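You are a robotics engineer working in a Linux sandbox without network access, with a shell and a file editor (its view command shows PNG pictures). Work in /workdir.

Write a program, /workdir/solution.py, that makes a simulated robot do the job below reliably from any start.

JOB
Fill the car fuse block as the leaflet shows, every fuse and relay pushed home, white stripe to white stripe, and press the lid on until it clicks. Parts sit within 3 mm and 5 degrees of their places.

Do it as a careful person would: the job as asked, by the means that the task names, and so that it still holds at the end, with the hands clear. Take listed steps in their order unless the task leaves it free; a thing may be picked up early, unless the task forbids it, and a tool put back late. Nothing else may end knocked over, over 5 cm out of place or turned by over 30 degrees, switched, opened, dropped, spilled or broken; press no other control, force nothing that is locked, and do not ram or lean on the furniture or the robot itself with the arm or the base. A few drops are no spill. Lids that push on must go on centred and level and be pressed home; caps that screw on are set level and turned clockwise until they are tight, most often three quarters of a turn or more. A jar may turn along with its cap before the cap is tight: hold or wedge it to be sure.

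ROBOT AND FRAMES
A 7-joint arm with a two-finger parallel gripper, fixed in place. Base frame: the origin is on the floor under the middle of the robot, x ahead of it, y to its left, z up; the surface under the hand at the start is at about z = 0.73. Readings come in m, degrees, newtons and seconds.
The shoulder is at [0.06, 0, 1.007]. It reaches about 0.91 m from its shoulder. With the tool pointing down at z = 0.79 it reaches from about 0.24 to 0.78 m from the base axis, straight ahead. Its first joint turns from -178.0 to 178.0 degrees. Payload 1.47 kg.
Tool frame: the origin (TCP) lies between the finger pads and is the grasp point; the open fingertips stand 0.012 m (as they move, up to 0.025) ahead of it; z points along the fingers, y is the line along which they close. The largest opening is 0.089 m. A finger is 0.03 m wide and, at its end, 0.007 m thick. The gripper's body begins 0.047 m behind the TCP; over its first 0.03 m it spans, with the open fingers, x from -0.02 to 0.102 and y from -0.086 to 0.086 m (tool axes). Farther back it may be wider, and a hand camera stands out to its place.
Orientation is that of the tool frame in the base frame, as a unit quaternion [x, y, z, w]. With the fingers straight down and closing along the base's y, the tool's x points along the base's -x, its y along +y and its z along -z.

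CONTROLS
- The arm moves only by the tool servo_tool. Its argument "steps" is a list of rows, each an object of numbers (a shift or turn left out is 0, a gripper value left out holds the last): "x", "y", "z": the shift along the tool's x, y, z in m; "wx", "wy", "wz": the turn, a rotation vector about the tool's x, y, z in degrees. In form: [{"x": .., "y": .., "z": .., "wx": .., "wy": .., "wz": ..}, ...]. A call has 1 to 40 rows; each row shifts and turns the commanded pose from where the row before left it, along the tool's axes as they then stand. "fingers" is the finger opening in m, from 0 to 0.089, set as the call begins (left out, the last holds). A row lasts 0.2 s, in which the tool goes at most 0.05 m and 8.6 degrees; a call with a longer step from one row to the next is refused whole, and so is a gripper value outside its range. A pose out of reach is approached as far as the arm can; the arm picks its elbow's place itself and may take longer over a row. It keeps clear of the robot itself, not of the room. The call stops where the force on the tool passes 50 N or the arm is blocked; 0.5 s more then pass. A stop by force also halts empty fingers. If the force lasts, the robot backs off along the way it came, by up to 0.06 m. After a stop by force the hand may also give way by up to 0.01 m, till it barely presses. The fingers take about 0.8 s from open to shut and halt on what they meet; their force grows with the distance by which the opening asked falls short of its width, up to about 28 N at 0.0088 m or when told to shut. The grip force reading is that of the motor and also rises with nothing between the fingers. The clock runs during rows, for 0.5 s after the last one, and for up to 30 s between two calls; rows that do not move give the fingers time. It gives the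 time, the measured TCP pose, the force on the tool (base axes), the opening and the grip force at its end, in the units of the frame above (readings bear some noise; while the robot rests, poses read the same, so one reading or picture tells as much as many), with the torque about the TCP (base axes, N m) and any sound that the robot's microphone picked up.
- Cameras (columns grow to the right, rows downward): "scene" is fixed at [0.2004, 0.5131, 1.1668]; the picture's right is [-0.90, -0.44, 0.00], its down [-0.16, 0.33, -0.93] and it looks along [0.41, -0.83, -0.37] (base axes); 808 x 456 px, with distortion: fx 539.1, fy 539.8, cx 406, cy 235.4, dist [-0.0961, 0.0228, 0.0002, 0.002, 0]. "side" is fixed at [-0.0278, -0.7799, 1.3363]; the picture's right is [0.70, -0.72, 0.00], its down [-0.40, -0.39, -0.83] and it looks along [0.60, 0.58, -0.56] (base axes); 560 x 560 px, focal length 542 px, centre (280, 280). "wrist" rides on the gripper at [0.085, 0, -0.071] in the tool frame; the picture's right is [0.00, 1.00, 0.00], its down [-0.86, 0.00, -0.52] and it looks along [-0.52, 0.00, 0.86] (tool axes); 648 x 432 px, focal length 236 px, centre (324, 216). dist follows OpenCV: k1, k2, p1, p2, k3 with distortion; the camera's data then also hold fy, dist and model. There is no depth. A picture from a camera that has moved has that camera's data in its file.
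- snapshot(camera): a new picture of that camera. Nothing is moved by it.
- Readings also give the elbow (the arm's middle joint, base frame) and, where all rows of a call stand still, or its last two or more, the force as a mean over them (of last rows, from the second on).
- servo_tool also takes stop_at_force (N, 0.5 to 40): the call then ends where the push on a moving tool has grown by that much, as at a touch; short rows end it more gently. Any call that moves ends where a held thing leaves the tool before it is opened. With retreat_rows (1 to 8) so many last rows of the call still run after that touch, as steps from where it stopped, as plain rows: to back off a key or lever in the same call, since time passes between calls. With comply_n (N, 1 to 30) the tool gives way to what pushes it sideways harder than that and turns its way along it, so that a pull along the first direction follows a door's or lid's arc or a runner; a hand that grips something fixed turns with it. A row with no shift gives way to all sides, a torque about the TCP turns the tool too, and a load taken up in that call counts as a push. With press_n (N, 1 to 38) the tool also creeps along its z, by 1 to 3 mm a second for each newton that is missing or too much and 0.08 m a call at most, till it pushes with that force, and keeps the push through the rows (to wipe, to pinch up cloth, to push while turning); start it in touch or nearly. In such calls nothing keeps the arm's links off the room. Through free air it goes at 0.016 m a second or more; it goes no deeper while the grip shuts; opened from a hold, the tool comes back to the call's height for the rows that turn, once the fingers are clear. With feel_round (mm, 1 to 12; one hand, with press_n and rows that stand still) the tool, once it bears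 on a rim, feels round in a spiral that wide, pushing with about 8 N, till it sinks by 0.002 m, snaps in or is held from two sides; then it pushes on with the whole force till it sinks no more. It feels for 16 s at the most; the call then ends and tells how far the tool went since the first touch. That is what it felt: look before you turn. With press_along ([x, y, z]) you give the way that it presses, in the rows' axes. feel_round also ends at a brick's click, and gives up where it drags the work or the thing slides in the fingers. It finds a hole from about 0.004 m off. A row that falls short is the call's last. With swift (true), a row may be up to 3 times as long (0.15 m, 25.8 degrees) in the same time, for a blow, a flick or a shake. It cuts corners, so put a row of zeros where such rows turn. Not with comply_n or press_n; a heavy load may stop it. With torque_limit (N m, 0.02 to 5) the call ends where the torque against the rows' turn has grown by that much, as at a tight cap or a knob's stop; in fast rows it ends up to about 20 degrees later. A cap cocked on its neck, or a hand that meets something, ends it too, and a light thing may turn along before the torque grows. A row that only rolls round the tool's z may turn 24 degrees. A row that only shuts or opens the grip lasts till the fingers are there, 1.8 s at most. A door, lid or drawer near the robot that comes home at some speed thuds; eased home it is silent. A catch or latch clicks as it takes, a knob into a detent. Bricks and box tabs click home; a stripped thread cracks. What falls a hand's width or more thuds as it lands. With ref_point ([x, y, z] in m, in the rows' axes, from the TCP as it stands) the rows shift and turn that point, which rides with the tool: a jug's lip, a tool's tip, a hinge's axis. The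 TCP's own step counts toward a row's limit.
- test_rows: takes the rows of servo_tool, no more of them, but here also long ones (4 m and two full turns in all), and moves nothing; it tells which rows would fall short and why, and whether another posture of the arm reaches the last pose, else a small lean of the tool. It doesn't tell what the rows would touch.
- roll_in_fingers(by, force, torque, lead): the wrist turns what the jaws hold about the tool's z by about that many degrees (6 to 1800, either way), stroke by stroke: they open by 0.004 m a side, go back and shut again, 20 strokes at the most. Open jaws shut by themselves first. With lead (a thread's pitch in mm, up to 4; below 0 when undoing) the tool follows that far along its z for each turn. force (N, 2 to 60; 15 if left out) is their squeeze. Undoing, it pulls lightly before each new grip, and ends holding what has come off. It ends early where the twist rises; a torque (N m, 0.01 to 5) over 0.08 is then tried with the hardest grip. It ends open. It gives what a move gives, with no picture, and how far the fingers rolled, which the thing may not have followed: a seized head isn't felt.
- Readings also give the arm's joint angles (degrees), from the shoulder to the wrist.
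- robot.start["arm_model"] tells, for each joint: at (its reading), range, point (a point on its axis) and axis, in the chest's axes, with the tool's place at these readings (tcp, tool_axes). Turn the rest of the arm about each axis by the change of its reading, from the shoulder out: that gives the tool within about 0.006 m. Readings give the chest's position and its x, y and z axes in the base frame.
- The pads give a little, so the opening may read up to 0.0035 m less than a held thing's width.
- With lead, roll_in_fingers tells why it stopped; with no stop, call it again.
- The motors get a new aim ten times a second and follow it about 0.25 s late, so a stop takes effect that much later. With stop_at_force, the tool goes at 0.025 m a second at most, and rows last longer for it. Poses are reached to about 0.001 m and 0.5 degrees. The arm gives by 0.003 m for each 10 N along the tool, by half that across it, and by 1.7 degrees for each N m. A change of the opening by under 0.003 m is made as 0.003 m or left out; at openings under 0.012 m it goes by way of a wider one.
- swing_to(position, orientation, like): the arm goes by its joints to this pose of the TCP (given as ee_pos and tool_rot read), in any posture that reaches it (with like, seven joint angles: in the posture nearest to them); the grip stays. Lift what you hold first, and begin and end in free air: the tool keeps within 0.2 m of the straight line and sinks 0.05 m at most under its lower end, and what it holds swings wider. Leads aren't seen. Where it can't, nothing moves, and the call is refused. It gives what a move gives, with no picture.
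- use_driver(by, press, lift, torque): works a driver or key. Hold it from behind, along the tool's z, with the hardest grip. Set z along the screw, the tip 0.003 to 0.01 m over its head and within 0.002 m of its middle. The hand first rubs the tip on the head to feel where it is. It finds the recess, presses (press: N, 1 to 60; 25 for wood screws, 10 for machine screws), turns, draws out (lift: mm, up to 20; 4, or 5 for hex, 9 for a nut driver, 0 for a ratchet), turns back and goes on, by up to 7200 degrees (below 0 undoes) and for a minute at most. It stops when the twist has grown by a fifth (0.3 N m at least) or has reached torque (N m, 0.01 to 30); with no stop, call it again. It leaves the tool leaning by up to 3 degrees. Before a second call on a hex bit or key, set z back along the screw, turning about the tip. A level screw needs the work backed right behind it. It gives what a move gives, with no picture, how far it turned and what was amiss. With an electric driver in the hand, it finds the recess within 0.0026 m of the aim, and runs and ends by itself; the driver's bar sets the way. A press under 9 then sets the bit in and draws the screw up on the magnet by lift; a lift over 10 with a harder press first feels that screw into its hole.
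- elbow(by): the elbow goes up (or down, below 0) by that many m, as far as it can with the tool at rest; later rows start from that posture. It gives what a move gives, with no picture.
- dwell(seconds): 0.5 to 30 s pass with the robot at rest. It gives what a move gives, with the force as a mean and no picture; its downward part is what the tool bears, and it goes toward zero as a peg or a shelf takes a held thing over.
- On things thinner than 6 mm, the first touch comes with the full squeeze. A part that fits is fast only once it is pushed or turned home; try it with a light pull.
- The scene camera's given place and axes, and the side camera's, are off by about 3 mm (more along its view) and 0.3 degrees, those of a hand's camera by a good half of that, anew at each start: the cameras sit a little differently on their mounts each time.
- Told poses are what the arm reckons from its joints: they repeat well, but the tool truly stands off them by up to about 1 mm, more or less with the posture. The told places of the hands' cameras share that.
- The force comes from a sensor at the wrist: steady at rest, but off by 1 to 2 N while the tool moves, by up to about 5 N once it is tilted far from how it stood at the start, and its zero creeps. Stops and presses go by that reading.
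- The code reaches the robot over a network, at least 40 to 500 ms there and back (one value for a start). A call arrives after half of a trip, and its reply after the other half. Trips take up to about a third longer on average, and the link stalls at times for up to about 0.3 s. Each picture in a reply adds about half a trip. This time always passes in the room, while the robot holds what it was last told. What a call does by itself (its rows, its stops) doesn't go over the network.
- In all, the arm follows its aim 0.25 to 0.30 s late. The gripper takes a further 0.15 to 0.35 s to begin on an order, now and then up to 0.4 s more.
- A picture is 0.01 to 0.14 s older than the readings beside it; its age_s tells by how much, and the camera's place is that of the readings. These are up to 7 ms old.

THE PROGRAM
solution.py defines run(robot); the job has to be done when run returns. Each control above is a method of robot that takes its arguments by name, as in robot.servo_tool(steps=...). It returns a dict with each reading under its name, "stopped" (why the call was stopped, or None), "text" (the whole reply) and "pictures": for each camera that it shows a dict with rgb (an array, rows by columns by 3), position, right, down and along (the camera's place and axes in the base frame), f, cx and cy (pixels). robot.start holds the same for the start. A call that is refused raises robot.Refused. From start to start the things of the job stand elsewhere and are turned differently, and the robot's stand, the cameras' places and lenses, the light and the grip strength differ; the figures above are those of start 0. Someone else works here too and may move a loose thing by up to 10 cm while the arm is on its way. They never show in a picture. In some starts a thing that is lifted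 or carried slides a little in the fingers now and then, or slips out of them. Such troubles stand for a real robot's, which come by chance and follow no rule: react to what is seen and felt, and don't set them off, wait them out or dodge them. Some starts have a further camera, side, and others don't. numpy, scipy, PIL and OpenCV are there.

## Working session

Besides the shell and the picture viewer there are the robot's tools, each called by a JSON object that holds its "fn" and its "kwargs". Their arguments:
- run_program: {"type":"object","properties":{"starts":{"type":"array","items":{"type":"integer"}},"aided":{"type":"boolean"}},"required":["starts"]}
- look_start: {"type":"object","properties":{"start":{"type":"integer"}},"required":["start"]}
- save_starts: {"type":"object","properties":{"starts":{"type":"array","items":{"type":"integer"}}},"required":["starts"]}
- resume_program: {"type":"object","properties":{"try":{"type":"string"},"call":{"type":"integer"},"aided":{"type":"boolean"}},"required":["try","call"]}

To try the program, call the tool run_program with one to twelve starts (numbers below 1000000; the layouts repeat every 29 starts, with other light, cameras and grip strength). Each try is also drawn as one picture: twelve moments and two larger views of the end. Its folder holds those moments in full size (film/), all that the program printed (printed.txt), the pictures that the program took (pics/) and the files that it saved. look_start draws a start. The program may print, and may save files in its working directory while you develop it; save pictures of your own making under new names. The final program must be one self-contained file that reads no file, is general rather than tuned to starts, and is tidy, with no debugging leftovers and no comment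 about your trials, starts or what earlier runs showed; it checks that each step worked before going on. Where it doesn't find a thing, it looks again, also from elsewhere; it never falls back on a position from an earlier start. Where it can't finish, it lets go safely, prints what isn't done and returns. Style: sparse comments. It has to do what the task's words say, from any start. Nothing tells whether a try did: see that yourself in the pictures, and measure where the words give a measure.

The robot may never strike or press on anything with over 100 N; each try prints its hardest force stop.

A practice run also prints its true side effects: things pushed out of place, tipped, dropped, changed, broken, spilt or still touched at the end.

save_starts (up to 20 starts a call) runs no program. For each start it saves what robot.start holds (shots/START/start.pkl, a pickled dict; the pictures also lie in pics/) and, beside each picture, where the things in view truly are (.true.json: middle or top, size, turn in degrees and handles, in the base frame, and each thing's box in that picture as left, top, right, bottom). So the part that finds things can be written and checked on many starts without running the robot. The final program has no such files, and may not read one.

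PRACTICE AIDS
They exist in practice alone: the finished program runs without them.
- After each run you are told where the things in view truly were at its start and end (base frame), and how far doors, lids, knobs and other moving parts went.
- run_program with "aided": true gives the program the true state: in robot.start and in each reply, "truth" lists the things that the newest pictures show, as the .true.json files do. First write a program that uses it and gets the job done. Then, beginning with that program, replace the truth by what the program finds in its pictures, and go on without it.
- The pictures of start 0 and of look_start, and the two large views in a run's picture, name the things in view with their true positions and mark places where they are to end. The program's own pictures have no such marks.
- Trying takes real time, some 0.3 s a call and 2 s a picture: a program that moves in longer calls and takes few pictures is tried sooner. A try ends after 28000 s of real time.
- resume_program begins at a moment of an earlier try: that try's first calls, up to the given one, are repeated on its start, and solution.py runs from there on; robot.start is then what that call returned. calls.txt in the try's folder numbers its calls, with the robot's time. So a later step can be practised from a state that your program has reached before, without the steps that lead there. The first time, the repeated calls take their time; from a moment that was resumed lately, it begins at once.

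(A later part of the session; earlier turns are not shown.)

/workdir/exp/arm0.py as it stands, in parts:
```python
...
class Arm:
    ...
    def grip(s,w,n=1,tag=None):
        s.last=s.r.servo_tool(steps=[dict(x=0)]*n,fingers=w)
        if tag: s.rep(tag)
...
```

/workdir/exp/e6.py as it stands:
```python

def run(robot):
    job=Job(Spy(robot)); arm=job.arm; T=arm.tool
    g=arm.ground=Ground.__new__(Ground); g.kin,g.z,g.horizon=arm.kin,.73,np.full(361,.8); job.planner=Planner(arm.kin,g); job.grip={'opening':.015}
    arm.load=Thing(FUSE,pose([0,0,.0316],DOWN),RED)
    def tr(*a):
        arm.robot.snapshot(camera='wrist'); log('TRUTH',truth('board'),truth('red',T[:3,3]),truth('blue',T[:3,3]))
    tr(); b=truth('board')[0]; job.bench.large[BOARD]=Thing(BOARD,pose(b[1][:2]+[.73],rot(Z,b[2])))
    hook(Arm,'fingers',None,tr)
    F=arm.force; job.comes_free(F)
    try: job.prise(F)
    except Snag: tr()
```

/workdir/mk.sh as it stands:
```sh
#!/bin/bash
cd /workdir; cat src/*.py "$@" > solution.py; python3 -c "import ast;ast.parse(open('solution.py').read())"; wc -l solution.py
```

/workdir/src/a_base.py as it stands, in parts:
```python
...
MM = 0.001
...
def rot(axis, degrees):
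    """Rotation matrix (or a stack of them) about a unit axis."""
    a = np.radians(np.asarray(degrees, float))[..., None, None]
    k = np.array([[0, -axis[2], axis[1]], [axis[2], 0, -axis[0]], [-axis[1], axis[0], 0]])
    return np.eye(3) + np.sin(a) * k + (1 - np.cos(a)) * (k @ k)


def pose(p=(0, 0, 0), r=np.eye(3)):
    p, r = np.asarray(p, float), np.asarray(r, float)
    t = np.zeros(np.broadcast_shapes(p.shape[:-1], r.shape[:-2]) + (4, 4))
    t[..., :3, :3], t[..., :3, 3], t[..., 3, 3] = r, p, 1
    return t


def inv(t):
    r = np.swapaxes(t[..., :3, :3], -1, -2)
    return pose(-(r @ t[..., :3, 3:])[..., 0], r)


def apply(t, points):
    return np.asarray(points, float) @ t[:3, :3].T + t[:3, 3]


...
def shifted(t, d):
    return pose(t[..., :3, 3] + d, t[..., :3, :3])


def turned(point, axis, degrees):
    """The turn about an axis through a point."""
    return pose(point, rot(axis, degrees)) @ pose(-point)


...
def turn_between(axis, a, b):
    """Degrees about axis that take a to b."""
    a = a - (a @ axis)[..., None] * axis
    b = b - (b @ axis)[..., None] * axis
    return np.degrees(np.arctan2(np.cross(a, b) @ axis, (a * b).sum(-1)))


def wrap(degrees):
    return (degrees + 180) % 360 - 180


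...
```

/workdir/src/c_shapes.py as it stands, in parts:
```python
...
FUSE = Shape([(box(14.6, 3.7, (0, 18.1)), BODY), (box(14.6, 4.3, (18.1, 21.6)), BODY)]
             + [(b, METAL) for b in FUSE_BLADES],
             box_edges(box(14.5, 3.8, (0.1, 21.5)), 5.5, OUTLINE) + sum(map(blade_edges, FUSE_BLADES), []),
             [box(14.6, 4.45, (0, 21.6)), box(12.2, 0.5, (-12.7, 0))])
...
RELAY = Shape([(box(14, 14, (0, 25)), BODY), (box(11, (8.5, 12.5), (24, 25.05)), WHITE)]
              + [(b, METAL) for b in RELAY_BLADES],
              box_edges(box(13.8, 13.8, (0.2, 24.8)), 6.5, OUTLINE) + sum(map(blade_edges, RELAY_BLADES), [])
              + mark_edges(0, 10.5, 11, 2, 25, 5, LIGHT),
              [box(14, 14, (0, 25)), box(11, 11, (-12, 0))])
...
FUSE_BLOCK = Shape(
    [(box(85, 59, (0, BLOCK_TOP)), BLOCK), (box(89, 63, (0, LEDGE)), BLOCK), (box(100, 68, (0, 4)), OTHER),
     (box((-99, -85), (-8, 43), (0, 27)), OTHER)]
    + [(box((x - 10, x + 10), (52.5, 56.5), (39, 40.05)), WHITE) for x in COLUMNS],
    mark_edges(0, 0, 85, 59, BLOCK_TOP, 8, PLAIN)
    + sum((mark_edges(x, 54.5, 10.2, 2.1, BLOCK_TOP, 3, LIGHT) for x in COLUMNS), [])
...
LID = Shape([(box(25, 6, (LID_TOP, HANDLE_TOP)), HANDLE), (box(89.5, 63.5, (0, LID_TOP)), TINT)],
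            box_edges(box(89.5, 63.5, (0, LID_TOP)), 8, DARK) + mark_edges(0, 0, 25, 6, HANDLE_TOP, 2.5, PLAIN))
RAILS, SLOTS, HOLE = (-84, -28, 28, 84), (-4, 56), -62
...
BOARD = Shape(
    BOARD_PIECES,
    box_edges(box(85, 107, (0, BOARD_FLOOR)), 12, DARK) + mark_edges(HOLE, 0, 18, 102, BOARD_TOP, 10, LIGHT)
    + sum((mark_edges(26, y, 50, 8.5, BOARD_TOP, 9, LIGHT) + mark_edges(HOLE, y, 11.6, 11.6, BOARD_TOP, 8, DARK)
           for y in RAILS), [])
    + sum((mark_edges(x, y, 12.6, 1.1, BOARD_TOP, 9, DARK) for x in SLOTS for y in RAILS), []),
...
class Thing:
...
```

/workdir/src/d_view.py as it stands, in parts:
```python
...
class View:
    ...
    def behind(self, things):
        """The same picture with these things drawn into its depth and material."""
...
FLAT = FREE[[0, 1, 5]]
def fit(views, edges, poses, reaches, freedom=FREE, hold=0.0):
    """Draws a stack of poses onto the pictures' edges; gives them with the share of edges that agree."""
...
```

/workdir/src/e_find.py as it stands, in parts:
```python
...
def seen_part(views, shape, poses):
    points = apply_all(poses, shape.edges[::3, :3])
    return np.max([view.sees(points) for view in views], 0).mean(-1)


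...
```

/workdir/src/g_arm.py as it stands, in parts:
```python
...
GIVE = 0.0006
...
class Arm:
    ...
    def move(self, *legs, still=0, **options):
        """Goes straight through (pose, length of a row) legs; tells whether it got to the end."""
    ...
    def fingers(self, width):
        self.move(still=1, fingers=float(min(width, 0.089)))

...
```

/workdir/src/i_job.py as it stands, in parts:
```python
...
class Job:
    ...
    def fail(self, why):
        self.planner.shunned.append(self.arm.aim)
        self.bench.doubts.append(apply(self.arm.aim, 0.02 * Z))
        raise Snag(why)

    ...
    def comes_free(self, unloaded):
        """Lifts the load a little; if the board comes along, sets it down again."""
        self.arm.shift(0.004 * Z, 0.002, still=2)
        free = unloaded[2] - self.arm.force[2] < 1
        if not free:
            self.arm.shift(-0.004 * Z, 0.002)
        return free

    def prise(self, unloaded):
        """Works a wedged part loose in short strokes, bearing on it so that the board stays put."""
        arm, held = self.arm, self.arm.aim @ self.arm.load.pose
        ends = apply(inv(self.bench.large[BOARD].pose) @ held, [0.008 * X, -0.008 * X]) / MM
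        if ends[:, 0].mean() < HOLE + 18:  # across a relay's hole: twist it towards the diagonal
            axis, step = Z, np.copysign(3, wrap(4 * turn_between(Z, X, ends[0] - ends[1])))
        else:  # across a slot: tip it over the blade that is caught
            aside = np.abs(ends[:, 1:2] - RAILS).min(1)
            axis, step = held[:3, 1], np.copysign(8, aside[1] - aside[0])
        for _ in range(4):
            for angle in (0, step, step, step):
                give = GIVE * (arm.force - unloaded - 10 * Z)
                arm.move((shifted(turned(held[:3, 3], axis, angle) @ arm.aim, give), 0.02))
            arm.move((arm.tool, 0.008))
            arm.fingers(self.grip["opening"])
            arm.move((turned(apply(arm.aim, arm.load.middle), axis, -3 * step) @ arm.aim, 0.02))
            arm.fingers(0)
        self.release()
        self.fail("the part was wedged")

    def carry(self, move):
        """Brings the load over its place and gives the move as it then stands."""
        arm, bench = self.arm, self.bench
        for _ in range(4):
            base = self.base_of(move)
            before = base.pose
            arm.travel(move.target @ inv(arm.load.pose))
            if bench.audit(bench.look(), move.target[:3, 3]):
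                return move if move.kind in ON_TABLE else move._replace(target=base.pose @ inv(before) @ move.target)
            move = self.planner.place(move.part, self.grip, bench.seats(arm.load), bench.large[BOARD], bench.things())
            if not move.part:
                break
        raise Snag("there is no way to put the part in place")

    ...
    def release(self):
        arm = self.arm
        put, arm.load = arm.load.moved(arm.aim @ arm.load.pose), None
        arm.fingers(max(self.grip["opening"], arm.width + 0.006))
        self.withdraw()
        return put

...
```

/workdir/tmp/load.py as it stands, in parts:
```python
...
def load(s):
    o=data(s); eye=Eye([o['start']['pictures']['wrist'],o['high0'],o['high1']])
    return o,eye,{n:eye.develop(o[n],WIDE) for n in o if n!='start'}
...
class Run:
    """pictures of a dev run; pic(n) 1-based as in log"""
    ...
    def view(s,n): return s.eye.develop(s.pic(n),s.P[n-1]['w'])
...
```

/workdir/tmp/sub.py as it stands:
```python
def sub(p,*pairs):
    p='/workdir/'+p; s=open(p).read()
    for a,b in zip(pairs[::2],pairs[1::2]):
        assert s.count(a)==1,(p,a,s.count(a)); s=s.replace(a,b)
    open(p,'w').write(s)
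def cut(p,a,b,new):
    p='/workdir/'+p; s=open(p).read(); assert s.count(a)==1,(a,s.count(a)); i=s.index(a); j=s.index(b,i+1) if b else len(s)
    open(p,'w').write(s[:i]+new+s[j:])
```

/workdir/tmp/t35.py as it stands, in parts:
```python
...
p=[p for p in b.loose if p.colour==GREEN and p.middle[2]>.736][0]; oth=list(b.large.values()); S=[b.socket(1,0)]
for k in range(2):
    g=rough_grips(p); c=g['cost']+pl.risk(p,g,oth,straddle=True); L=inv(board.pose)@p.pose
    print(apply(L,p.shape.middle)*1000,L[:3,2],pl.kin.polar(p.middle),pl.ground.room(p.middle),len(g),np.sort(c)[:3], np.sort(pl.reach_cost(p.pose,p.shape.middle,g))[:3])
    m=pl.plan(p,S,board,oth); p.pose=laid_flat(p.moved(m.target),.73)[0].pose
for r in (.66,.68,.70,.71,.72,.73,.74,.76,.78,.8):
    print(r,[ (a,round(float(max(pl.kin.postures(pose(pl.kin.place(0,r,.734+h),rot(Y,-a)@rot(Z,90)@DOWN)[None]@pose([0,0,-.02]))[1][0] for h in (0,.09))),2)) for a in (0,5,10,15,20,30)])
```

```bash
cd /workdir && cat > tmp/ed.py <<'EOF'
exec(open('/workdir/tmp/sub.py').read())
cut('src/i_job.py','    def prise(self','    def carry(self','''    def stroke(self, step, count, unloaded):
        """Turns the load step by step, bearing on it so that the board stays put."""
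        arm = self.arm
        for each in [np.eye(4)] + [step] * count:
            arm.move((shifted(each @ arm.aim, GIVE * (arm.force - unloaded - 10 * Z)), 0.02))
        arm.move((arm.tool, 0.008))

    def prise(self, unloaded):
        """Works a wedged part loose: twists it in a relay's hole, or tips it over the blade that a slot has caught."""
        arm, held = self.arm, self.arm.aim @ self.arm.load.pose
        blades = apply(inv(self.bench.large[BOARD].pose) @ held, [0.008 * X, -0.008 * X]) / MM
        if blades[:, 0].mean() < HOLE + 18:
            askew = wrap(4 * turn_between(Z, X, blades[0] - blades[1]))
            self.stroke(turned(held[:3, 3], Z, np.copysign(8, askew)), 5, unloaded)
        else:
            axis = held[:3, 1] * np.copysign(1, np.diff(np.abs(blades[:, 1:2] - RAILS).min(1)))
            for stroke in range(4):
                if stroke:
                    back = turned(apply(arm.aim, arm.load.middle), axis, -24) @ arm.aim
                    arm.load.pose = inv(back) @ arm.aim @ arm.load.pose
                    arm.fingers(self.grip["opening"])
                    arm.move((back, 0.02))
                    arm.fingers(0)
                self.stroke(turned(held[:3, 3], axis, 8), 3, unloaded)
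        if not self.comes_free(unloaded):
            self.release()
        self.fail("the part was wedged")

''')
EOF
python3 tmp/ed.py; sed -i 's/    hook(Arm,.fingers.,None,tr)/    hook(Job,"stroke",None,tr)/' exp/e6.py; ./mk.sh exp/dev.py exp/e6.py
```

```text
1811 solution.py
```

{"fn": "resume_program", "kwargs": {"try": "022_start6", "call": 379, "aided": true}}

```text
start 6: the program ran to its end; ended at 679 s after 13 calls; force stops 0; side effects: fb fuse6 is still touched; picture: runs/028_start6/film.png
truly, at the start (base frame, m): car fuse block middle [0.523, 0.232, 0.75], turned 57.0 degrees; green maxi fuse middle [0.437, 0.326, 0.74], turned -6.0 degrees; red maxi fuse middle [0.447, 0.619, 0.734], turned 161.0 degrees; yellow maxi fuse middle [0.586, 0.529, 0.734], turned -48.0 degrees; orange maxi fuse middle [0.516, 0.498, 0.743], turned -133.0 degrees; yellow maxi fuse middle [0.29, 0.487, 0.734], turned -9.0 degrees; orange maxi fuse middle [0.624, 0.43, 0.734], turned -171.0 degrees; blue maxi fuse middle [0.395, 0.48, 0.759], turned -50.0 degrees; green maxi fuse middle [0.518, 0.363, 0.737], turned -158.0 degrees; grey cube relay middle [0.442, 0.527, 0.761], turned 135.0 degrees; black cube relay middle [0.337, 0.514, 0.744], turned -86.0 degrees; black cube relay middle [0.482, 0.566, 0.761], turned 135.0 degrees; purple cube relay middle [0.397, 0.553, 0.744], turned 19.0 degrees; fuse block lid middle [0.761, 0.129, 0.758], turned 136.0 degrees; fuse and relay board middle [0.466, 0.463, 0.742], turned -45.0 degrees
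truly, at the end (base frame, m): car fuse block middle [0.523, 0.232, 0.75], turned 57.0 degrees; green maxi fuse middle [0.436, 0.323, 0.738], turned -9.0 degrees; red maxi fuse middle [0.516, 0.211, 0.775], turned 57.0 degrees; yellow maxi fuse middle [0.586, 0.529, 0.734], turned -48.0 degrees; orange maxi fuse middle [0.517, 0.498, 0.743], turned -133.0 degrees; yellow maxi fuse middle [0.539, 0.247, 0.775], turned 57.0 degrees; orange maxi fuse middle [0.562, 0.282, 0.775], turned 57.0 degrees; blue maxi fuse middle [0.402, 0.482, 0.762], turned -89.0 degrees; green maxi fuse middle [0.493, 0.176, 0.775], turned 57.0 degrees; grey cube relay middle [0.459, 0.198, 0.777], turned -123.0 degrees; black cube relay middle [0.482, 0.234, 0.777], turned -123.0 degrees; black cube relay middle [0.504, 0.269, 0.777], turned -123.0 degrees; purple cube relay middle [0.527, 0.304, 0.777], turned -123.0 degrees; fuse block lid middle [0.761, 0.129, 0.758], turned 136.0 degrees; fuse and relay board middle [0.467, 0.462, 0.742], turned -45.0 degrees; fuse block leaflet middle [0.803, 0.507, 0.863], turned -47.0 degrees
```

```bash
cd /workdir && for r in 028_start6; do tmp/L $r 1 80 170 | grep -v " pic \|stroke<" | sed 's/fuse and relay//'; done; tmp/L 022_start20 465 492 210; tmp/L 022_start20 561 600 210
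```

```text
TRUTH [(' board', [0.466, 0.463, 0.742], -45.0, 0, [0.73, 0.754])] [] [('blue', [0.394, 0.479, 0.759], -49.0, 0, [0.742, 0.776])]
 669.1 comes_free<run [394.3 480.2 788.6] F [ 0. 0. -2.6] w 8.3 
 670.3 comes_free<run [395.2 480. 786.2] F [ 0.1 -0.6 -0.4] w 8.3 
TRUTH [(' board', [0.466, 0.463, 0.742], -45.0, 0, [0.73, 0.754])] [] [('blue', [0.402, 0.483, 0.759], -89.0, 1, [0.741, 0.776])]
 678.6 comes_free<prise [402.4 482.7 789. ] F [ 0.1 0.1 -0.2] w 8.3 
SNAG the part was wedged
TRUTH [(' board', [0.467, 0.462, 0.742], -45.0, 0, [0.73, 0.754])] [] [('blue', [0.403, 0.482, 0.762], -89.0, 1, [0.745, 0.779])]
MOVE seat 0.11 <green [561. 0.9 758.6] t0 y-87> lean 0,0 w9 g0.06 -> [ 560.6 -220.8 770. ]
 772.7 travel<approach {f: 0.0889} [560.5 1.5 848.8] F [ 0.3 -0.1 -0.3] w 88.5 [ 30 16 -31 119 12 46 78]
 pic 79 look<approach
 776.6 lower<take {sf: 3, f: 0.0149} [560.4 1.4 785.1] F [ 0.4 -0.2 -0.4] w 15.2 
 short 0.0
 778.0 fingers<take {f: 0.0} [560.3 1.3 785.1] F [ 0.2 -0.1 -0.4] w 8.6 
 779.6 ease_out<take [560.5 1.2 789.6] F [ 0.3 -0.1 -0.5] w 8.6 
 781.8 take<perform [560.2 1.8 869.3] F [ 0.3 0.1 -0.6] w 8.6 
 785.1 travel<carry [ 560.4 -220.5 869.7] F [ 0.3 -0.2 -0.7] w 8.6 [ 0 22 -26 106 12 53 -20]
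 pic 80 look<carry
 held <green [ 560.3 -220.3 843. ] t0 y-12> [('green', [0.562, -0.22, 0.843], -12.0, 2, [0.826, 0.861])]
 tracked <lid [ 621.2 -432.9 758. ] t0 y20> [-1.1 -3.2 0. ][ 0. 0. -0.2]
 788.4 lower<enter {sf: 3} [ 560.3 -220.2 821.2] F [ 0.4 -0.1 -0.5] w 8.6 
 short 0.0
 pic 81 look<enter
 held <green [ 560.1 -220. 794.5] t0 y-12> [('green', [0.562, -0.22, 0.795], -12.0, 2, [0.778, 0.812])]
 789.4 enter<perform [ 561.7 -220. 821.6] F [ 0.4 0. -0.2] w 8.6 
 790.7 lower<enter {sf: 3} [ 562.4 -220.4 813.8] F [ 0.4 0. -0.2] w 8.6 stopped in row 4 
 short 12.5
 791.7 bear<enter [ 561.4 -220.5 813.6] F [-0.4 -0.2 5.6] w 8.6 
 792.7 bear<enter [ 561. -220.4 813.6] F [ 1.3 0. 10.8] w 8.6 
 793.7 bear<enter [ 561. -220.4 813.6] F [-0.9 0.8 18.8] w 8.6 
 794.5 bear<enter [ 560.6 -220.2 813.7] F [ 1.5 -0.2 18.9] w 8.6 
 795.5 bear<enter [ 560.6 -220.2 813.6] F [ 0.4 -0.1 0.9] w 8.6 
 812.7 enter<perform {'press_n': 20, 'feel_round': 5} [ 555.9 -216.8 812.4] F [0.1 0.1 7.4] w 8.6 the tool went since the first touch: [-0.005, 0.0037, -0.0012]
SNAG the part does not go in
 814.3 withdraw<recover [ 555.9 -213.9 863.9] F [ 0.6 -0.1 -0.8] w 8.6 
 817.2 travel<lay_down [ 412.7 -433.2 862.9] F [ 0.3 -0.4 -0.7] w 8.6 [-20 26 -34 104 17 53 -23]
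MOVE slot 1.97 <green [ 417.7 -430.6 733.9] t87 y141> lean 47,-40 w29 g0.45 -> [563.6 -59. 754.2]
 933.4 travel<approach {f: 0.0889} [ 431.7 -414.3 853.2] F [ 0.4 -0.4 -0.8] w 88.5 [-37 30 6 103 -55 68 129]
 pic 94 look<approach
 938.9 lower<take {sf: 3, f: 0.0352} [ 431.1 -413.4 758. ] F [ 0.4 -0.3 -0.3] w 34.7 stopped in row 13 
 short -1.0
 939.7 take<perform [ 431.2 -413.5 758.5] F [ 0.6 -0.3 -1. ] w 34.7 
 941.1 fingers<take {f: 0.0} [ 431.2 -413.5 758.5] F [ 0.5 -0.2 -0.9] w 29.3 
 943.5 take<perform [ 431.1 -413.7 854.1] F [ 0.5 -0.2 -1.2] w 29.3 
 948.8 travel<carry [586.8 -58. 865.1] F [ 0.5 0.1 -1. ] w 29.3 [-18 63 36 44 -29 119 4]
 pic 95 look<carry
 held <green [563. -59. 842.9] t0 y-88> [('green', [0.563, -0.059, 0.842], 92.0, 1, [0.825, 0.86]), ('green maxi fuse', [0.53, -0.043, 0.743], 170.0, 87, [0.737, 0.748])]
 952.7 lower<enter {sf: 3} [587.5 -58.3 801.5] F [ 0.6 -0.1 -1.1] w 29.3 
 short 0.0
 pic 96 look<enter
 held <green [563.5 -59.3 778.7] t0 y-88> [('green', [0.563, -0.059, 0.778], 92.0, 1, [0.761, 0.796]), ('green maxi fuse', [0.53, -0.043, 0.743], 170.0, 87, [0.737, 0.748])]
 953.7 enter<perform [588. -59.1 801.5] F [ 0.6 0. -1.1] w 29.3 
 954.9 lower<enter {sf: 3} [588.4 -59.3 793.6] F [-0.5 -0.3 -1.1] w 29.3 stopped in row 4 
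 short 12.1
 973.9 enter<perform {'press_n': 3, 'feel_round': 5} [582.9 -56.8 780.9] F [ 0.5 -0.2 1.8] w 29.3 the tool went since the first touch: [-0.0051, 0.002, -0.0004]
SNAG the part does not go in
 975.9 withdraw<recover [583.5 -54.8 864.6] F [ 0.3 0.2 -0.9] w 29.3 
 test 14 (row 7: the arm is stretched; short by 0.022 m and 2.0 degrees; no clear posture
 test 32 (row 17: joint 7 at its end ; short by 0.014 m and 14.0 degrees; no clear postur
SNAG a pose is out of reach
 test 17 (row 5: the arm is stretched; short by 0.01 m and 1.0 degrees; no clear posture 
 test 32 (row 11: the arm is stretched; short by 0.015 m and 10.0 degrees; no clear postu
SNAG a pose is out of reach
 980.6 lower<lay_down {sf: 3} [583.9 -55. 781.3] F [ 0.2 0.2 -0.4] w 29.3 stopped in row 9 
 short 11.3
 981.8 fingers<release {f: 0.0353} [583.8 -55.1 781.3] F [ 0.5 0.1 -0.8] w 35.5 
 983.6 withdraw<release [583.6 -54.6 853.4] F [ 0.3 0.3 -1.3] w 35.5 
 988.9 travel<face {f: 0.0889} [543.1 -64.9 850.4] F [ 0.5 0.1 -0.9] w 88.9 [-15 17 10 113 -10 57 152]
 pic 97 look<look_round
 993.3 travel<face {f: 0.0889} [574.4 -67.3 839.6] F [ 0.7 0.1 -0.7] w 88.9 [-30 15 24 124 -20 34 45]
 pic 98 look<look_round
 997.7 travel<face {f: 0.0889} [563.3 -37.7 839. ] F [ 0.6 0.1 -0.6] w 88.9 [-57 24 52 120 -13 43 -76]
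 pic 99 look<look_round
 tracked <board [586.1 0.4 742.2] t0 y-88> [-2.3 -2.9 0. ][ 0. 0. -0.7]
RECOUNT [558.7 -58. 765. ] old [<green [526.8 -38.2 742.9] t87 y169>, <orange [583.2 -82.6 742.9] t87 y180>] new [<orange [583.2 -84.1 742.9] t87 y-179>, <green [526.8 -39. 742.9] t87 y169>, <green [559.6 -56.1
MOVE seat 0.20 <green [559.6 -56.1 758.6] t0 y94> lean 0,0 w9 g0.06 -> [ 557.8 -229.2 770. ]
```

```bash
cd /workdir && tmp/G 022_start20 "tracked|LOCATE|MOVE|SNAG|SURVEY" 150 | sed -n 1,90p | grep -v "^[0-9]*:MOVE s[et]" ; for r in 022_start1 022_start9 022_start6 018_start0; do echo $r; tmp/G $r "tracked <block|LOCATE <block" 150; done
```

```text
11:LOCATE <lid [620.6 -432.8 758. ] t0 y20> [0.1 -1.4 0. ][0. 0. 0.1]
16:LOCATE <block [494.9 -220.9 750. ] t0 y168> [-0.6 0.2 0. ][0. 0. -0.1]
29:SURVEY 0.7301969793811607 [<lid [620.6 -432.8 758. ] t0 y20>, <board [606.7 -1.4 742.2] t0 y-90>, <block [494.9 -220.9 750. ] t0 y168>, <blue [507.
30:SNAG no move brought a part nearer to its place
126: tracked <lid [615.3 -434.5 758. ] t0 y20> [-5.6 0.1 0. ][0. 0. 0.3]
178: tracked <lid [621.2 -429.5 758. ] t0 y20> [7.2 2.7 0. ][0. 0. 0.]
223:SNAG the part is stuck
231: tracked <board [600.2 -1.4 742.2] t0 y-88> [0. -6.4 0. ][0. 0. 1.9]
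254:SNAG the part is stuck
264: tracked <board [595.6 -1.2 742.2] t0 y-88> [-0.3 -4.6 0. ][0. 0. 0.4]
269: tracked <block [498.1 -211.7 750. ] t0 y168> [-1.3 -9.6 0. ][0. 0. -0.5]
285:SNAG the part was wedged
300: tracked <board [589.2 -1.8 742.2] t0 y-87> [0.4 -6.5 0. ][0. 0. 0.2]
309:MOVE slot 1.74 <yellow [606.1 103.7 733.9] t87 y-143> lean 57,-30 w29 g0.44 -> [507.7 -61.5 754.2]
332:SNAG something is in the way
358:MOVE slot 1.74 <yellow [496.4 344.9 733.9] t87 y145> lean 57,-30 w29 g0.44 -> [563.6 -59. 754.2]
376:SNAG something is in the way
392:SNAG a pose is out of reach
444:MOVE slot 1.74 <green [646.5 116.8 733.9] t87 y-114> lean 57,-30 w29 g0.44 -> [561. 0.9 754.2]
476: tracked <lid [621.2 -432.9 758. ] t0 y20> [-1.1 -3.2 0. ][0. 0. -0.2]
490:SNAG the part does not go in
505: tracked <block [495.3 -220.4 750. ] t0 y168> [0.9 9.1 0. ][0. 0. 0.3]
514:MOVE slot 1.89 <orange [731.6 -13.1 733.9] t87 y-178> lean -37,50 w29 g0.51 -> [672.9 5.9 754.2]
561:MOVE slot 1.97 <green [417.7 -430.6 733.9] t87 y141> lean 47,-40 w29 g0.45 -> [563.6 -59. 754.2]
580:SNAG the part does not go in
584:SNAG a pose is out of reach
587:SNAG a pose is out of reach
598: tracked <board [586.1 0.4 742.2] t0 y-88> [-2.3 -2.9 0. ][0. 0. -0.7]
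638:MOVE slot 1.73 <red [565.8 228. 733.9] t87 y33> lean 57,-30 w29 g0.44 -> [558. 3.5 754.2]
708:MOVE rest 3.75 <yellow [559.4 252.6 747.3] t180 y10> lean -30,60 w29 g0.54 -> [568.1 235.7 734.6]
723:MOVE slot 2.13 <yellow [566.1 239.7 734.6] t90 y-154> lean -30,60 w29 g0.64 -> [670. 7. 754.2]
742:SNAG the part does not go in
755: tracked <board [579.5 1.6 742.2] t0 y-88> [-1.4 -6.6 0. ][0. 0. -0.]
764:MOVE slot 2.06 <yellow [589.5 208.1 734.2] t87 y-69> lean 57,-30 w29 g0.69 -> [551.4 4.7 754.2]
788:SNAG the part does not go in
022_start1
16:LOCATE <block [538.3 -176.3 750. ] t0 y37> [0.7 -0.3 0. ][0. 0. 0.3]
022_start9
17:LOCATE <block [507.1 -292.8 750. ] t0 y1> [0.5 -0.6 0. ][0. 0. 0.1]
022_start6
16:LOCATE <block [524.7 231.6 750. ] t0 y57> [-0.2 0.9 0. ][0. 0. 0.]
018_start0
16:LOCATE <block [627.8 -281.9 750. ] t0 y-19> [1.2 -0.8 0. ][0. 0. 0.1]
```

```bash
cd /workdir && tmp/L 022_start20 320 332 250; tmp/L 022_start20 368 394 230; tmp/L 022_start20 735 742 230;  tmp/L 022_start20 780 788 230
```

```text
 507.2 take<perform [592.1 121.7 853.7] F [ 0.6 -0.7 0. ] w 29.3 
 511.4 travel<carry [531.3 -60.8 864.7] F [ 0.5 -0.5 -0.1] w 29.3 [ 0 32 -7 89 0 88 -9]
 pic 46 look<carry
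 held <yellow [508.2 -61.9 842.6] t0 y-87> [('yellow', [0.509, -0.062, 0.843], -88.0, 1, [0.825, 0.86])]
 unsighted <orange [588.2 -74.6 742.9] t87 y179> pic 46
 unsighted <green [532.3 -34.9 742.9] t87 y156> pic 46
REPLACE rest 2.53 <yellow [589.2 -1.8 734.6] t0 y-87> lean -93,-3 w29 g0.44 -> [527.6 327.3 734.6]
 519.9 travel<carry [ 506.5 311.7 1032.2] F [ 0.8 -0.4 0.5] w 29.3 [ 65 15 -29 149 -174 102 6]
 pic 47 look<carry
 held <yellow [ 524.8 324.5 1055.1] t90 y125> [('yellow', [0.525, 0.324, 1.055], 125.0, 90, [1.05, 1.059])]
 526.4 lower<perform {sf: 3} [506.4 311.3 895. ] F [ 0.7 -0.5 0. ] w 29.3 stopped in row 8: the arm was blocked (hand on something out 
 short 183.3
SNAG something is in the way
 held <yellow [563.2 -58.9 842.3] t0 y93> [('yellow', [0.564, -0.059, 0.842], -88.0, 1, [0.824, 0.859])]
 unsighted <orange [588.2 -74.6 742.9] t87 y179> pic 55
REPLACE rest 2.53 <yellow [589.2 -1.8 734.6] t0 y-87> lean -93,-3 w29 g0.44 -> [527.6 327.3 734.6]
 611.9 travel<carry [ 505.5 312. 1032. ] F [ 0.7 -0.4 0.1] w 29.3 [ 96 94 -72 134 48 -81 -105]
 pic 56 look<carry
 held <yellow [ 524.2 324.3 1055. ] t90 y-55> [('yellow', [0.524, 0.325, 1.054], 125.0, 91, [1.05, 1.059])]
 617.8 lower<perform {sf: 3} [505.1 310.4 950.4] F [ 0.5 -0.5 -0.3] w 29.3 stopped in row 6: the arm was blocked (hand on something out 
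 short 238.6
SNAG something is in the way
 619.6 withdraw<recover [ 504.5 310. 1035. ] F [ 0.6 -0.3 -0.4] w 29.3 
 test 3 (row 3: joint 2, 6 at its end ; short by 0.042 m and 0.0 degrees; another postur
 test 32 (row 26: joint 6, 7 at its end ; short by 0.003 m and 14.0 degrees; another post
 621.1 <genexpr><swing [ 590.7 305.8 1055.3] F [ 0.5 -0.4 -0.1] w 29.3 
 622.2 <genexpr><swing [ 662.6 292.1 1079.8] F [ 0.6 -0.7 0. ] w 29.3 
 623.5 <genexpr><swing [680.7 278.2 998.3] F [ 0.4 -0.4 0.1] w 29.3 
 624.7 <genexpr><swing [667.3 229.1 945.2] F [ 0.5 -0.6 0.2] w 29.3 
 625.9 <genexpr><swing [638.1 167.2 944.8] F [ 0.4 -0.3 -0.2] w 29.3 
 627.1 <genexpr><swing [ 608.6 123.5 1000.7] F [ 0.9 -0.4 0.3] w 29.3 
 628.3 <genexpr><swing [ 578.9 116.2 1025.8] F [ 0.3 -0.7 -0.3] w 29.3 
 629.7 <genexpr><swing [ 559.5 149.9 1054.7] F [ 0.7 -0.6 0. ] w 29.3 
 REFUSED swing_to <genexpr><swing it found no way there; nothing moved
 REFUSED swing_to <genexpr><swing it found no way there; nothing moved
 REFUSED swing_to <genexpr><swing it found no way there; nothing moved
 REFUSED swing_to <genexpr><swing it found no way there; nothing moved
SNAG a pose is out of reach
 632.5 travel<lay_down [ 469.3 200.5 1055.2] F [ 0.6 -0.7 -0.3] w 29.3 [ 126 32 -72 151 -110 88 14]
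 639.4 lower<lay_down {sf: 3} [470. 196. 908.1] F [ 0.6 -0.5 -0.1] w 29.3 stopped in row 9: the arm was blocked (hand on something out 
 short 0.0
 pic 123 look<enter
 held <yellow [671.2 8.7 779.1] t0 y92> [('yellow', [0.672, 0.009, 0.778], -88.0, 3, [0.761, 0.796])]
 1229.6 enter<perform [643. 5.7 796.7] F [ 0.2 0.3 -0.7] w 29.3 
 1231.0 lower<enter {sf: 3} [643. 5.5 788.8] F [ 0.1 0.1 -0.9] w 29.3 stopped in row 4 
 short 13.5
 1250.2 enter<perform {'press_n': 3, 'feel_round': 5} [637.2 4.2 776.5] F [0.3 0. 1.8] w 29.3 the tool went since the first touch: [-0.0054, -0.0016, -0.0001]
SNAG the part does not go in
 1322.4 lower<enter {sf: 3} [575.3 6.1 803. ] F [ 0.3 0. -1.3] w 29.6 
 short 0.0
 pic 132 look<enter
 held <yellow [551.3 5.1 778.9] t0 y-88> [('yellow', [0.551, 0.005, 0.778], -83.0, 0, [0.761, 0.796]), ('yellow maxi fuse', [0.578, 0.023, 0.743], -173.0, 87, [0.737, 0.748])]
 1323.3 enter<perform [575.5 4.3 803.1] F [ 0.3 0. -1.3] w 29.6 
 1324.7 lower<enter {sf: 3} [575.2 5. 795.6] F [ 0.3 0.1 -0.7] w 29.6 stopped in row 4 
 short 13.1
 1341.9 enter<perform {'press_n': 3, 'feel_round': 5} [570.5 7.9 795.6] F [ 0.3 -0.1 1.7] w 29.6 the tool went since the first touch: [-0.0049, 0.003, -0.0001]
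SNAG the part does not go in
```

```bash
cd /workdir && cat > tmp/t30.py <<'EOF'
exec(open('/workdir/tmp/load.py').read())
G=np.array([(x,y,0) for x in range(-12,13,6) for y in range(-12,13,6)])*MM
out=[]
for rn in sys.argv[1:]:
    R=Run(rn)
    for n in range(14,len(R.P)+1):
        tr=R.P[n-1]['truth'] or []; v=None
        for word,sh in (('car fuse block',FUSE_BLOCK),('board',BOARD),('lid',LID)):
            t=[t for t in tr if word in t['name']]
            if not t or t[0]['foot_top_z'][0]>.732: continue
            t=t[0]; P=pose([*t['centre'][:2],.73],rot(Z,t['yaw']))
            v=v or R.view(n); d=np.linalg.norm(v.camera[:3,3]-apply(P,sh.middle)); sp=seen_part([v],sh,P[None])[0]
            if d>.36 or sp<.25: continue
            ps,sc=fit([v],sh.edges,P@pose(G),(4,3,2,1.5,1.5),FLAT)
            off=np.linalg.norm((ps-P)[:,:3,3],axis=1); ok=off<.0035
            out.append((word[:3],rn,n,d,sp,sc[ok].max() if ok.any() else 0,sc[~ok].max() if (~ok).any() else 0,off[sc.argmax()]*1000))
pickle.dump(out,open('/workdir/tmp/t30_%s.pkl'%sys.argv[1],'wb'))
EOF
(python3 tmp/t30.py 022_start20 022_start9 & python3 tmp/t30.py 022_start1 018_start0; wait); cat > tmp/t31.py <<'EOF'
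import pickle,glob,numpy as np
np.set_printoptions(precision=2,suppress=True)
o=sum((pickle.load(open(f,'rb')) for f in glob.glob('/workdir/tmp/t30_*.pkl')),[])
for w in ('car','boa','lid'):
    a=np.array([r[3:] for r in o if r[0]==w])
    for lo,hi in ((0,.2),(.2,.25),(.25,.29),(.29,.33),(.33,.37)):
      for s0,s1 in ((.25,.5),(.5,1.1)):
        b=a[(a[:,0]>lo)&(a[:,0]<=hi)&(a[:,1]>=s0)&(a[:,1]<s1)]
        if len(b): print(w,lo,hi,s0,len(b),'true',np.percentile(b[:,2],[0,5,50]),'wrong',np.percentile(b[:,3],[50,95,100]),'wrong wins',(b[:,3]>b[:,2]).sum(),'ratio',np.percentile(b[:,3]/(b[:,2]+.01),[50,95,100]),'off',np.percentile(b[:,4],[50,95]))
EOF
python3 tmp/t31.py
```

```text
car 0 0.2 0.25 1 true [0.47 0.47 0.47] wrong [0.33 0.33 0.33] wrong wins 0 ratio [0.69 0.69 0.69] off [0.99 0.99]
car 0 0.2 0.5 55 true [0.15 0.17 0.38] wrong [0.28 0.34 0.36] wrong wins 15 ratio [0.63 1.22 1.57] off [ 1.1  15.61]
car 0.2 0.25 0.25 3 true [0.24 0.27 0.56] wrong [0.32 0.48 0.5 ] wrong wins 1 ratio [0.74 1.03 1.07] off [ 1.52 11.52]
car 0.2 0.25 0.5 60 true [0.17 0.19 0.38] wrong [0.29 0.37 0.43] wrong wins 16 ratio [0.77 1.22 1.64] off [ 1.25 15.41]
car 0.25 0.29 0.25 7 true [0.   0.06 0.37] wrong [0.28 0.34 0.35] wrong wins 2 ratio [ 0.74 23.59 33.15] off [ 1.57 11.34]
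car 0.25 0.29 0.5 29 true [0.   0.09 0.37] wrong [0.31 0.39 0.46] wrong wins 6 ratio [ 0.77 10.36 16.96] off [ 1.09 13.13]
car 0.29 0.33 0.25 7 true [0.36 0.37 0.45] wrong [0.34 0.51 0.56] wrong wins 0 ratio [0.72 0.86 0.88] off [1.64 2.97]
car 0.29 0.33 0.5 20 true [0.   0.21 0.33] wrong [0.33 0.39 0.4 ] wrong wins 9 ratio [ 0.92  3.54 39.29] off [ 2.46 11.85]
car 0.33 0.37 0.25 9 true [0.33 0.34 0.37] wrong [0.32 0.41 0.42] wrong wins 2 ratio [0.79 1.09 1.15] off [1.67 8.19]
car 0.33 0.37 0.5 7 true [0.   0.06 0.25] wrong [0.29 0.31 0.32] wrong wins 5 ratio [ 1.05 21.06 29.57] off [10.96 11.5 ]
boa 0 0.2 0.25 8 true [0.57 0.58 0.66] wrong [0.44 0.51 0.51] wrong wins 0 ratio [0.65 0.74 0.76] off [1.07 1.41]
boa 0 0.2 0.5 71 true [0.5  0.53 0.69] wrong [0.42 0.51 0.53] wrong wins 0 ratio [0.62 0.7  0.74] off [0.68 1.75]
boa 0.2 0.25 0.25 11 true [0.63 0.64 0.71] wrong [0.44 0.55 0.56] wrong wins 0 ratio [0.64 0.74 0.75] off [0.63 1.84]
boa 0.2 0.25 0.5 97 true [0.67 0.68 0.74] wrong [0.44 0.53 0.56] wrong wins 0 ratio [0.59 0.7  0.74] off [0.64 1.49]
boa 0.25 0.29 0.25 19 true [0.71 0.71 0.78] wrong [0.54 0.61 0.62] wrong wins 0 ratio [0.68 0.79 0.8 ] off [0.88 1.26]
boa 0.25 0.29 0.5 41 true [0.62 0.69 0.76] wrong [0.47 0.59 0.61] wrong wins 0 ratio [0.61 0.72 0.76] off [0.93 1.87]
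boa 0.29 0.33 0.25 11 true [0.69 0.71 0.77] wrong [0.46 0.58 0.59] wrong wins 0 ratio [0.61 0.71 0.74] off [1.38 2.14]
boa 0.29 0.33 0.5 31 true [0.   0.7  0.75] wrong [0.46 0.52 0.61] wrong wins 1 ratio [ 0.6   0.65 61.16] off [0.93 2.4 ]
boa 0.33 0.37 0.25 13 true [0.7  0.71 0.77] wrong [0.48 0.54 0.54] wrong wins 0 ratio [0.61 0.69 0.71] off [0.8  1.58]
boa 0.33 0.37 0.5 21 true [0.   0.71 0.74] wrong [0.46 0.52 0.71] wrong wins 1 ratio [ 0.59  0.68 70.86] off [1.19 2.21]
lid 0 0.2 0.25 2 true [0.29 0.3  0.39] wrong [0.38 0.41 0.42] wrong wins 1 ratio [0.98 1.08 1.1 ] off [4.99 9.22]
lid 0 0.2 0.5 3 true [0.39 0.4  0.5 ] wrong [0.35 0.41 0.42] wrong wins 0 ratio [0.75 0.81 0.82] off [0.59 1.63]
lid 0.2 0.25 0.25 4 true [0.18 0.19 0.34] wrong [0.33 0.42 0.43] wrong wins 2 ratio [1.21 1.71 1.71] off [2.97 6.5 ]
lid 0.2 0.25 0.5 9 true [0.31 0.33 0.53] wrong [0.4  0.52 0.54] wrong wins 2 ratio [0.79 1.03 1.05] off [1.2  8.29]
lid 0.25 0.29 0.25 11 true [0.15 0.21 0.45] wrong [0.38 0.43 0.43] wrong wins 4 ratio [0.85 1.46 1.57] off [ 3.01 12.84]
lid 0.25 0.29 0.5 8 true [0.36 0.37 0.42] wrong [0.35 0.4  0.4 ] wrong wins 0 ratio [0.77 0.91 0.96] off [1.34 2.76]
lid 0.29 0.33 0.25 8 true [0.26 0.32 0.45] wrong [0.41 0.45 0.47] wrong wins 1 ratio [0.9  1.03 1.07] off [1.77 3.9 ]
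lid 0.29 0.33 0.5 6 true [0.   0.1  0.41] wrong [0.4  0.44 0.44] wrong wins 1 ratio [ 0.85 33.57 44.46] off [2.45 5.28]
lid 0.33 0.37 0.25 6 true [0.   0.07 0.41] wrong [0.39 0.42 0.42] wrong wins 1 ratio [ 0.91 31.92 42.25] off [1.57 3.73]
lid 0.33 0.37 0.5 10 true [0.3  0.31 0.45] wrong [0.37 0.5  0.51] wrong wins 1 ratio [0.8  1.04 1.1 ] off [1.75 8.25]
```

```bash
cd /workdir && python3 - <<'EOF'
exec(open('/workdir/tmp/sub.py').read())
sub('tmp/t30.py',"v=v or R.view(n); d=","""v=v or R.view(n).behind([Thing(RELAY if 'relay' in u['name'] else FUSE,pose([*u['centre'][:2],u['centre'][2]-(.0065 if 'relay' in u['name'] else .0045)],rot(Z,u['yaw'])),GREY) for u in tr if ('cube' in u['name'] or 'maxi' in u['name']) and u['tilt']<15]); d=""",
"            out.append(","""            far=[]
            for k in range(2):
                Q=P@pose(rot(Z,np.random.rand()*360)@X*np.random.uniform(.025,.1)); 
                if seen_part([v],sh,Q[None])[0]<.25: far+=[np.nan]*3; continue
                p2,s2=fit([v],sh.edges,Q@pose(G),(4,3,2,1.5,1.5),FLAT); dd=lambda T:np.linalg.norm((p2-T)[:,:3,3],axis=1)
                far+=[(s2*(dd(Q)<.0035)).max(),s2.max(),(s2*(dd(p2[s2.argmax()])>.0035)).max()]
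            out.append(""","*1000))","*1000,*far))")
sub('tmp/t31.py',"    for lo,hi in ((0,.2),(.2,.25),(.25,.29),(.29,.33),(.33,.37)):","""    f=a[:,5:].reshape(-1,3); f=f[~np.isnan(f[:,0])]+.001; print(w,'FAR own',np.percentile(f[:,0],[50,80,95]),'best',np.percentile(f[:,1],[50,95,100]),'own/best',np.percentile(f[:,0]/f[:,1],[50,70,80,90]),'clear',np.sort(f[f[:,1]>1.25*f[:,2],1])[-8:],len(f))
    for lo,hi in ((0,.2),(.2,.27),(.27,.37)):""")
EOF
(python3 tmp/t30.py 022_start20 022_start9 & python3 tmp/t30.py 022_start1 018_start0; wait); python3 tmp/t31.py
```

```text
car FAR own [0.1  0.16 0.28] best [0.2  0.49 0.7 ] own/best [0.54 0.68 0.77 0.86] clear [0.51 0.53 0.53 0.54 0.54 0.63 0.65 0.7 ] 231
car 0 0.2 0.25 15 true [0.65 0.69 0.74] wrong [0.41 0.47 0.49] wrong wins 0 ratio [0.54 0.61 0.61] off [0.82 1.53]
car 0 0.2 0.5 20 true [0.67 0.68 0.75] wrong [0.34 0.42 0.52] wrong wins 0 ratio [0.45 0.6  0.7 ] off [0.85 1.51]
car 0.2 0.27 0.25 40 true [0.37 0.5  0.66] wrong [0.44 0.5  0.56] wrong wins 1 ratio [0.67 0.86 1.29] off [1.05 2.41]
car 0.2 0.27 0.5 18 true [0.65 0.69 0.73] wrong [0.37 0.45 0.46] wrong wins 0 ratio [0.51 0.6  0.62] off [1.07 1.55]
car 0.27 0.37 0.25 33 true [0.   0.   0.65] wrong [0.5  0.57 0.6 ] wrong wins 3 ratio [ 0.76 51.71 54.09] off [1.18 6.79]
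car 0.27 0.37 0.5 7 true [0.6  0.62 0.67] wrong [0.43 0.49 0.5 ] wrong wins 0 ratio [0.7  0.74 0.74] off [0.71 1.55]
boa FAR own [0.08 0.14 0.22] best [0.23 0.57 0.79] own/best [0.42 0.55 0.64 0.76] clear [0.68 0.69 0.7  0.71 0.72 0.73 0.76 0.79] 608
boa 0 0.2 0.25 9 true [0.57 0.59 0.68] wrong [0.44 0.49 0.5 ] wrong wins 0 ratio [0.65 0.7  0.71] off [1.07 1.75]
boa 0 0.2 0.5 70 true [0.51 0.58 0.69] wrong [0.42 0.52 0.55] wrong wins 0 ratio [0.61 0.68 0.72] off [0.67 1.47]
boa 0.2 0.27 0.25 16 true [0.63 0.65 0.73] wrong [0.46 0.57 0.62] wrong wins 0 ratio [0.63 0.76 0.78] off [0.94 1.85]
boa 0.2 0.27 0.5 114 true [0.67 0.69 0.75] wrong [0.45 0.54 0.61] wrong wins 0 ratio [0.59 0.72 0.76] off [0.69 1.66]
boa 0.27 0.37 0.25 42 true [0.   0.7  0.78] wrong [0.5  0.6  0.66] wrong wins 1 ratio [ 0.64  0.79 65.7 ] off [0.91 2.03]
boa 0.27 0.37 0.5 72 true [0.47 0.71 0.75] wrong [0.46 0.53 0.76] wrong wins 1 ratio [0.6  0.69 1.59] off [1.   1.92]
lid FAR own [0.04 0.1  0.18] best [0.15 0.28 0.32] own/best [0.39 0.63 0.74 0.92] clear [0.1  0.11 0.12 0.14 0.15 0.16 0.17 0.26] 114
lid 0 0.2 0.25 2 true [0.29 0.3  0.39] wrong [0.38 0.41 0.42] wrong wins 1 ratio [0.98 1.08 1.1 ] off [4.99 9.22]
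lid 0 0.2 0.5 3 true [0.39 0.4  0.5 ] wrong [0.35 0.41 0.42] wrong wins 0 ratio [0.75 0.81 0.82] off [0.59 1.63]
lid 0.2 0.27 0.25 11 true [0.15 0.17 0.44] wrong [0.33 0.43 0.43] wrong wins 4 ratio [0.85 1.7  1.71] off [ 2.84 12.23]
lid 0.2 0.27 0.5 13 true [0.31 0.34 0.42] wrong [0.35 0.5  0.54] wrong wins 2 ratio [0.78 1.02 1.05] off [1.2  7.93]
lid 0.27 0.37 0.25 18 true [0.   0.22 0.44] wrong [0.4  0.44 0.47] wrong wins 4 ratio [ 0.91  7.67 42.25] off [1.87 7.12]
lid 0.27 0.37 0.5 20 true [0.   0.29 0.43] wrong [0.38 0.48 0.51] wrong wins 2 ratio [ 0.82  3.27 44.46] off [1.75 6.29]
```

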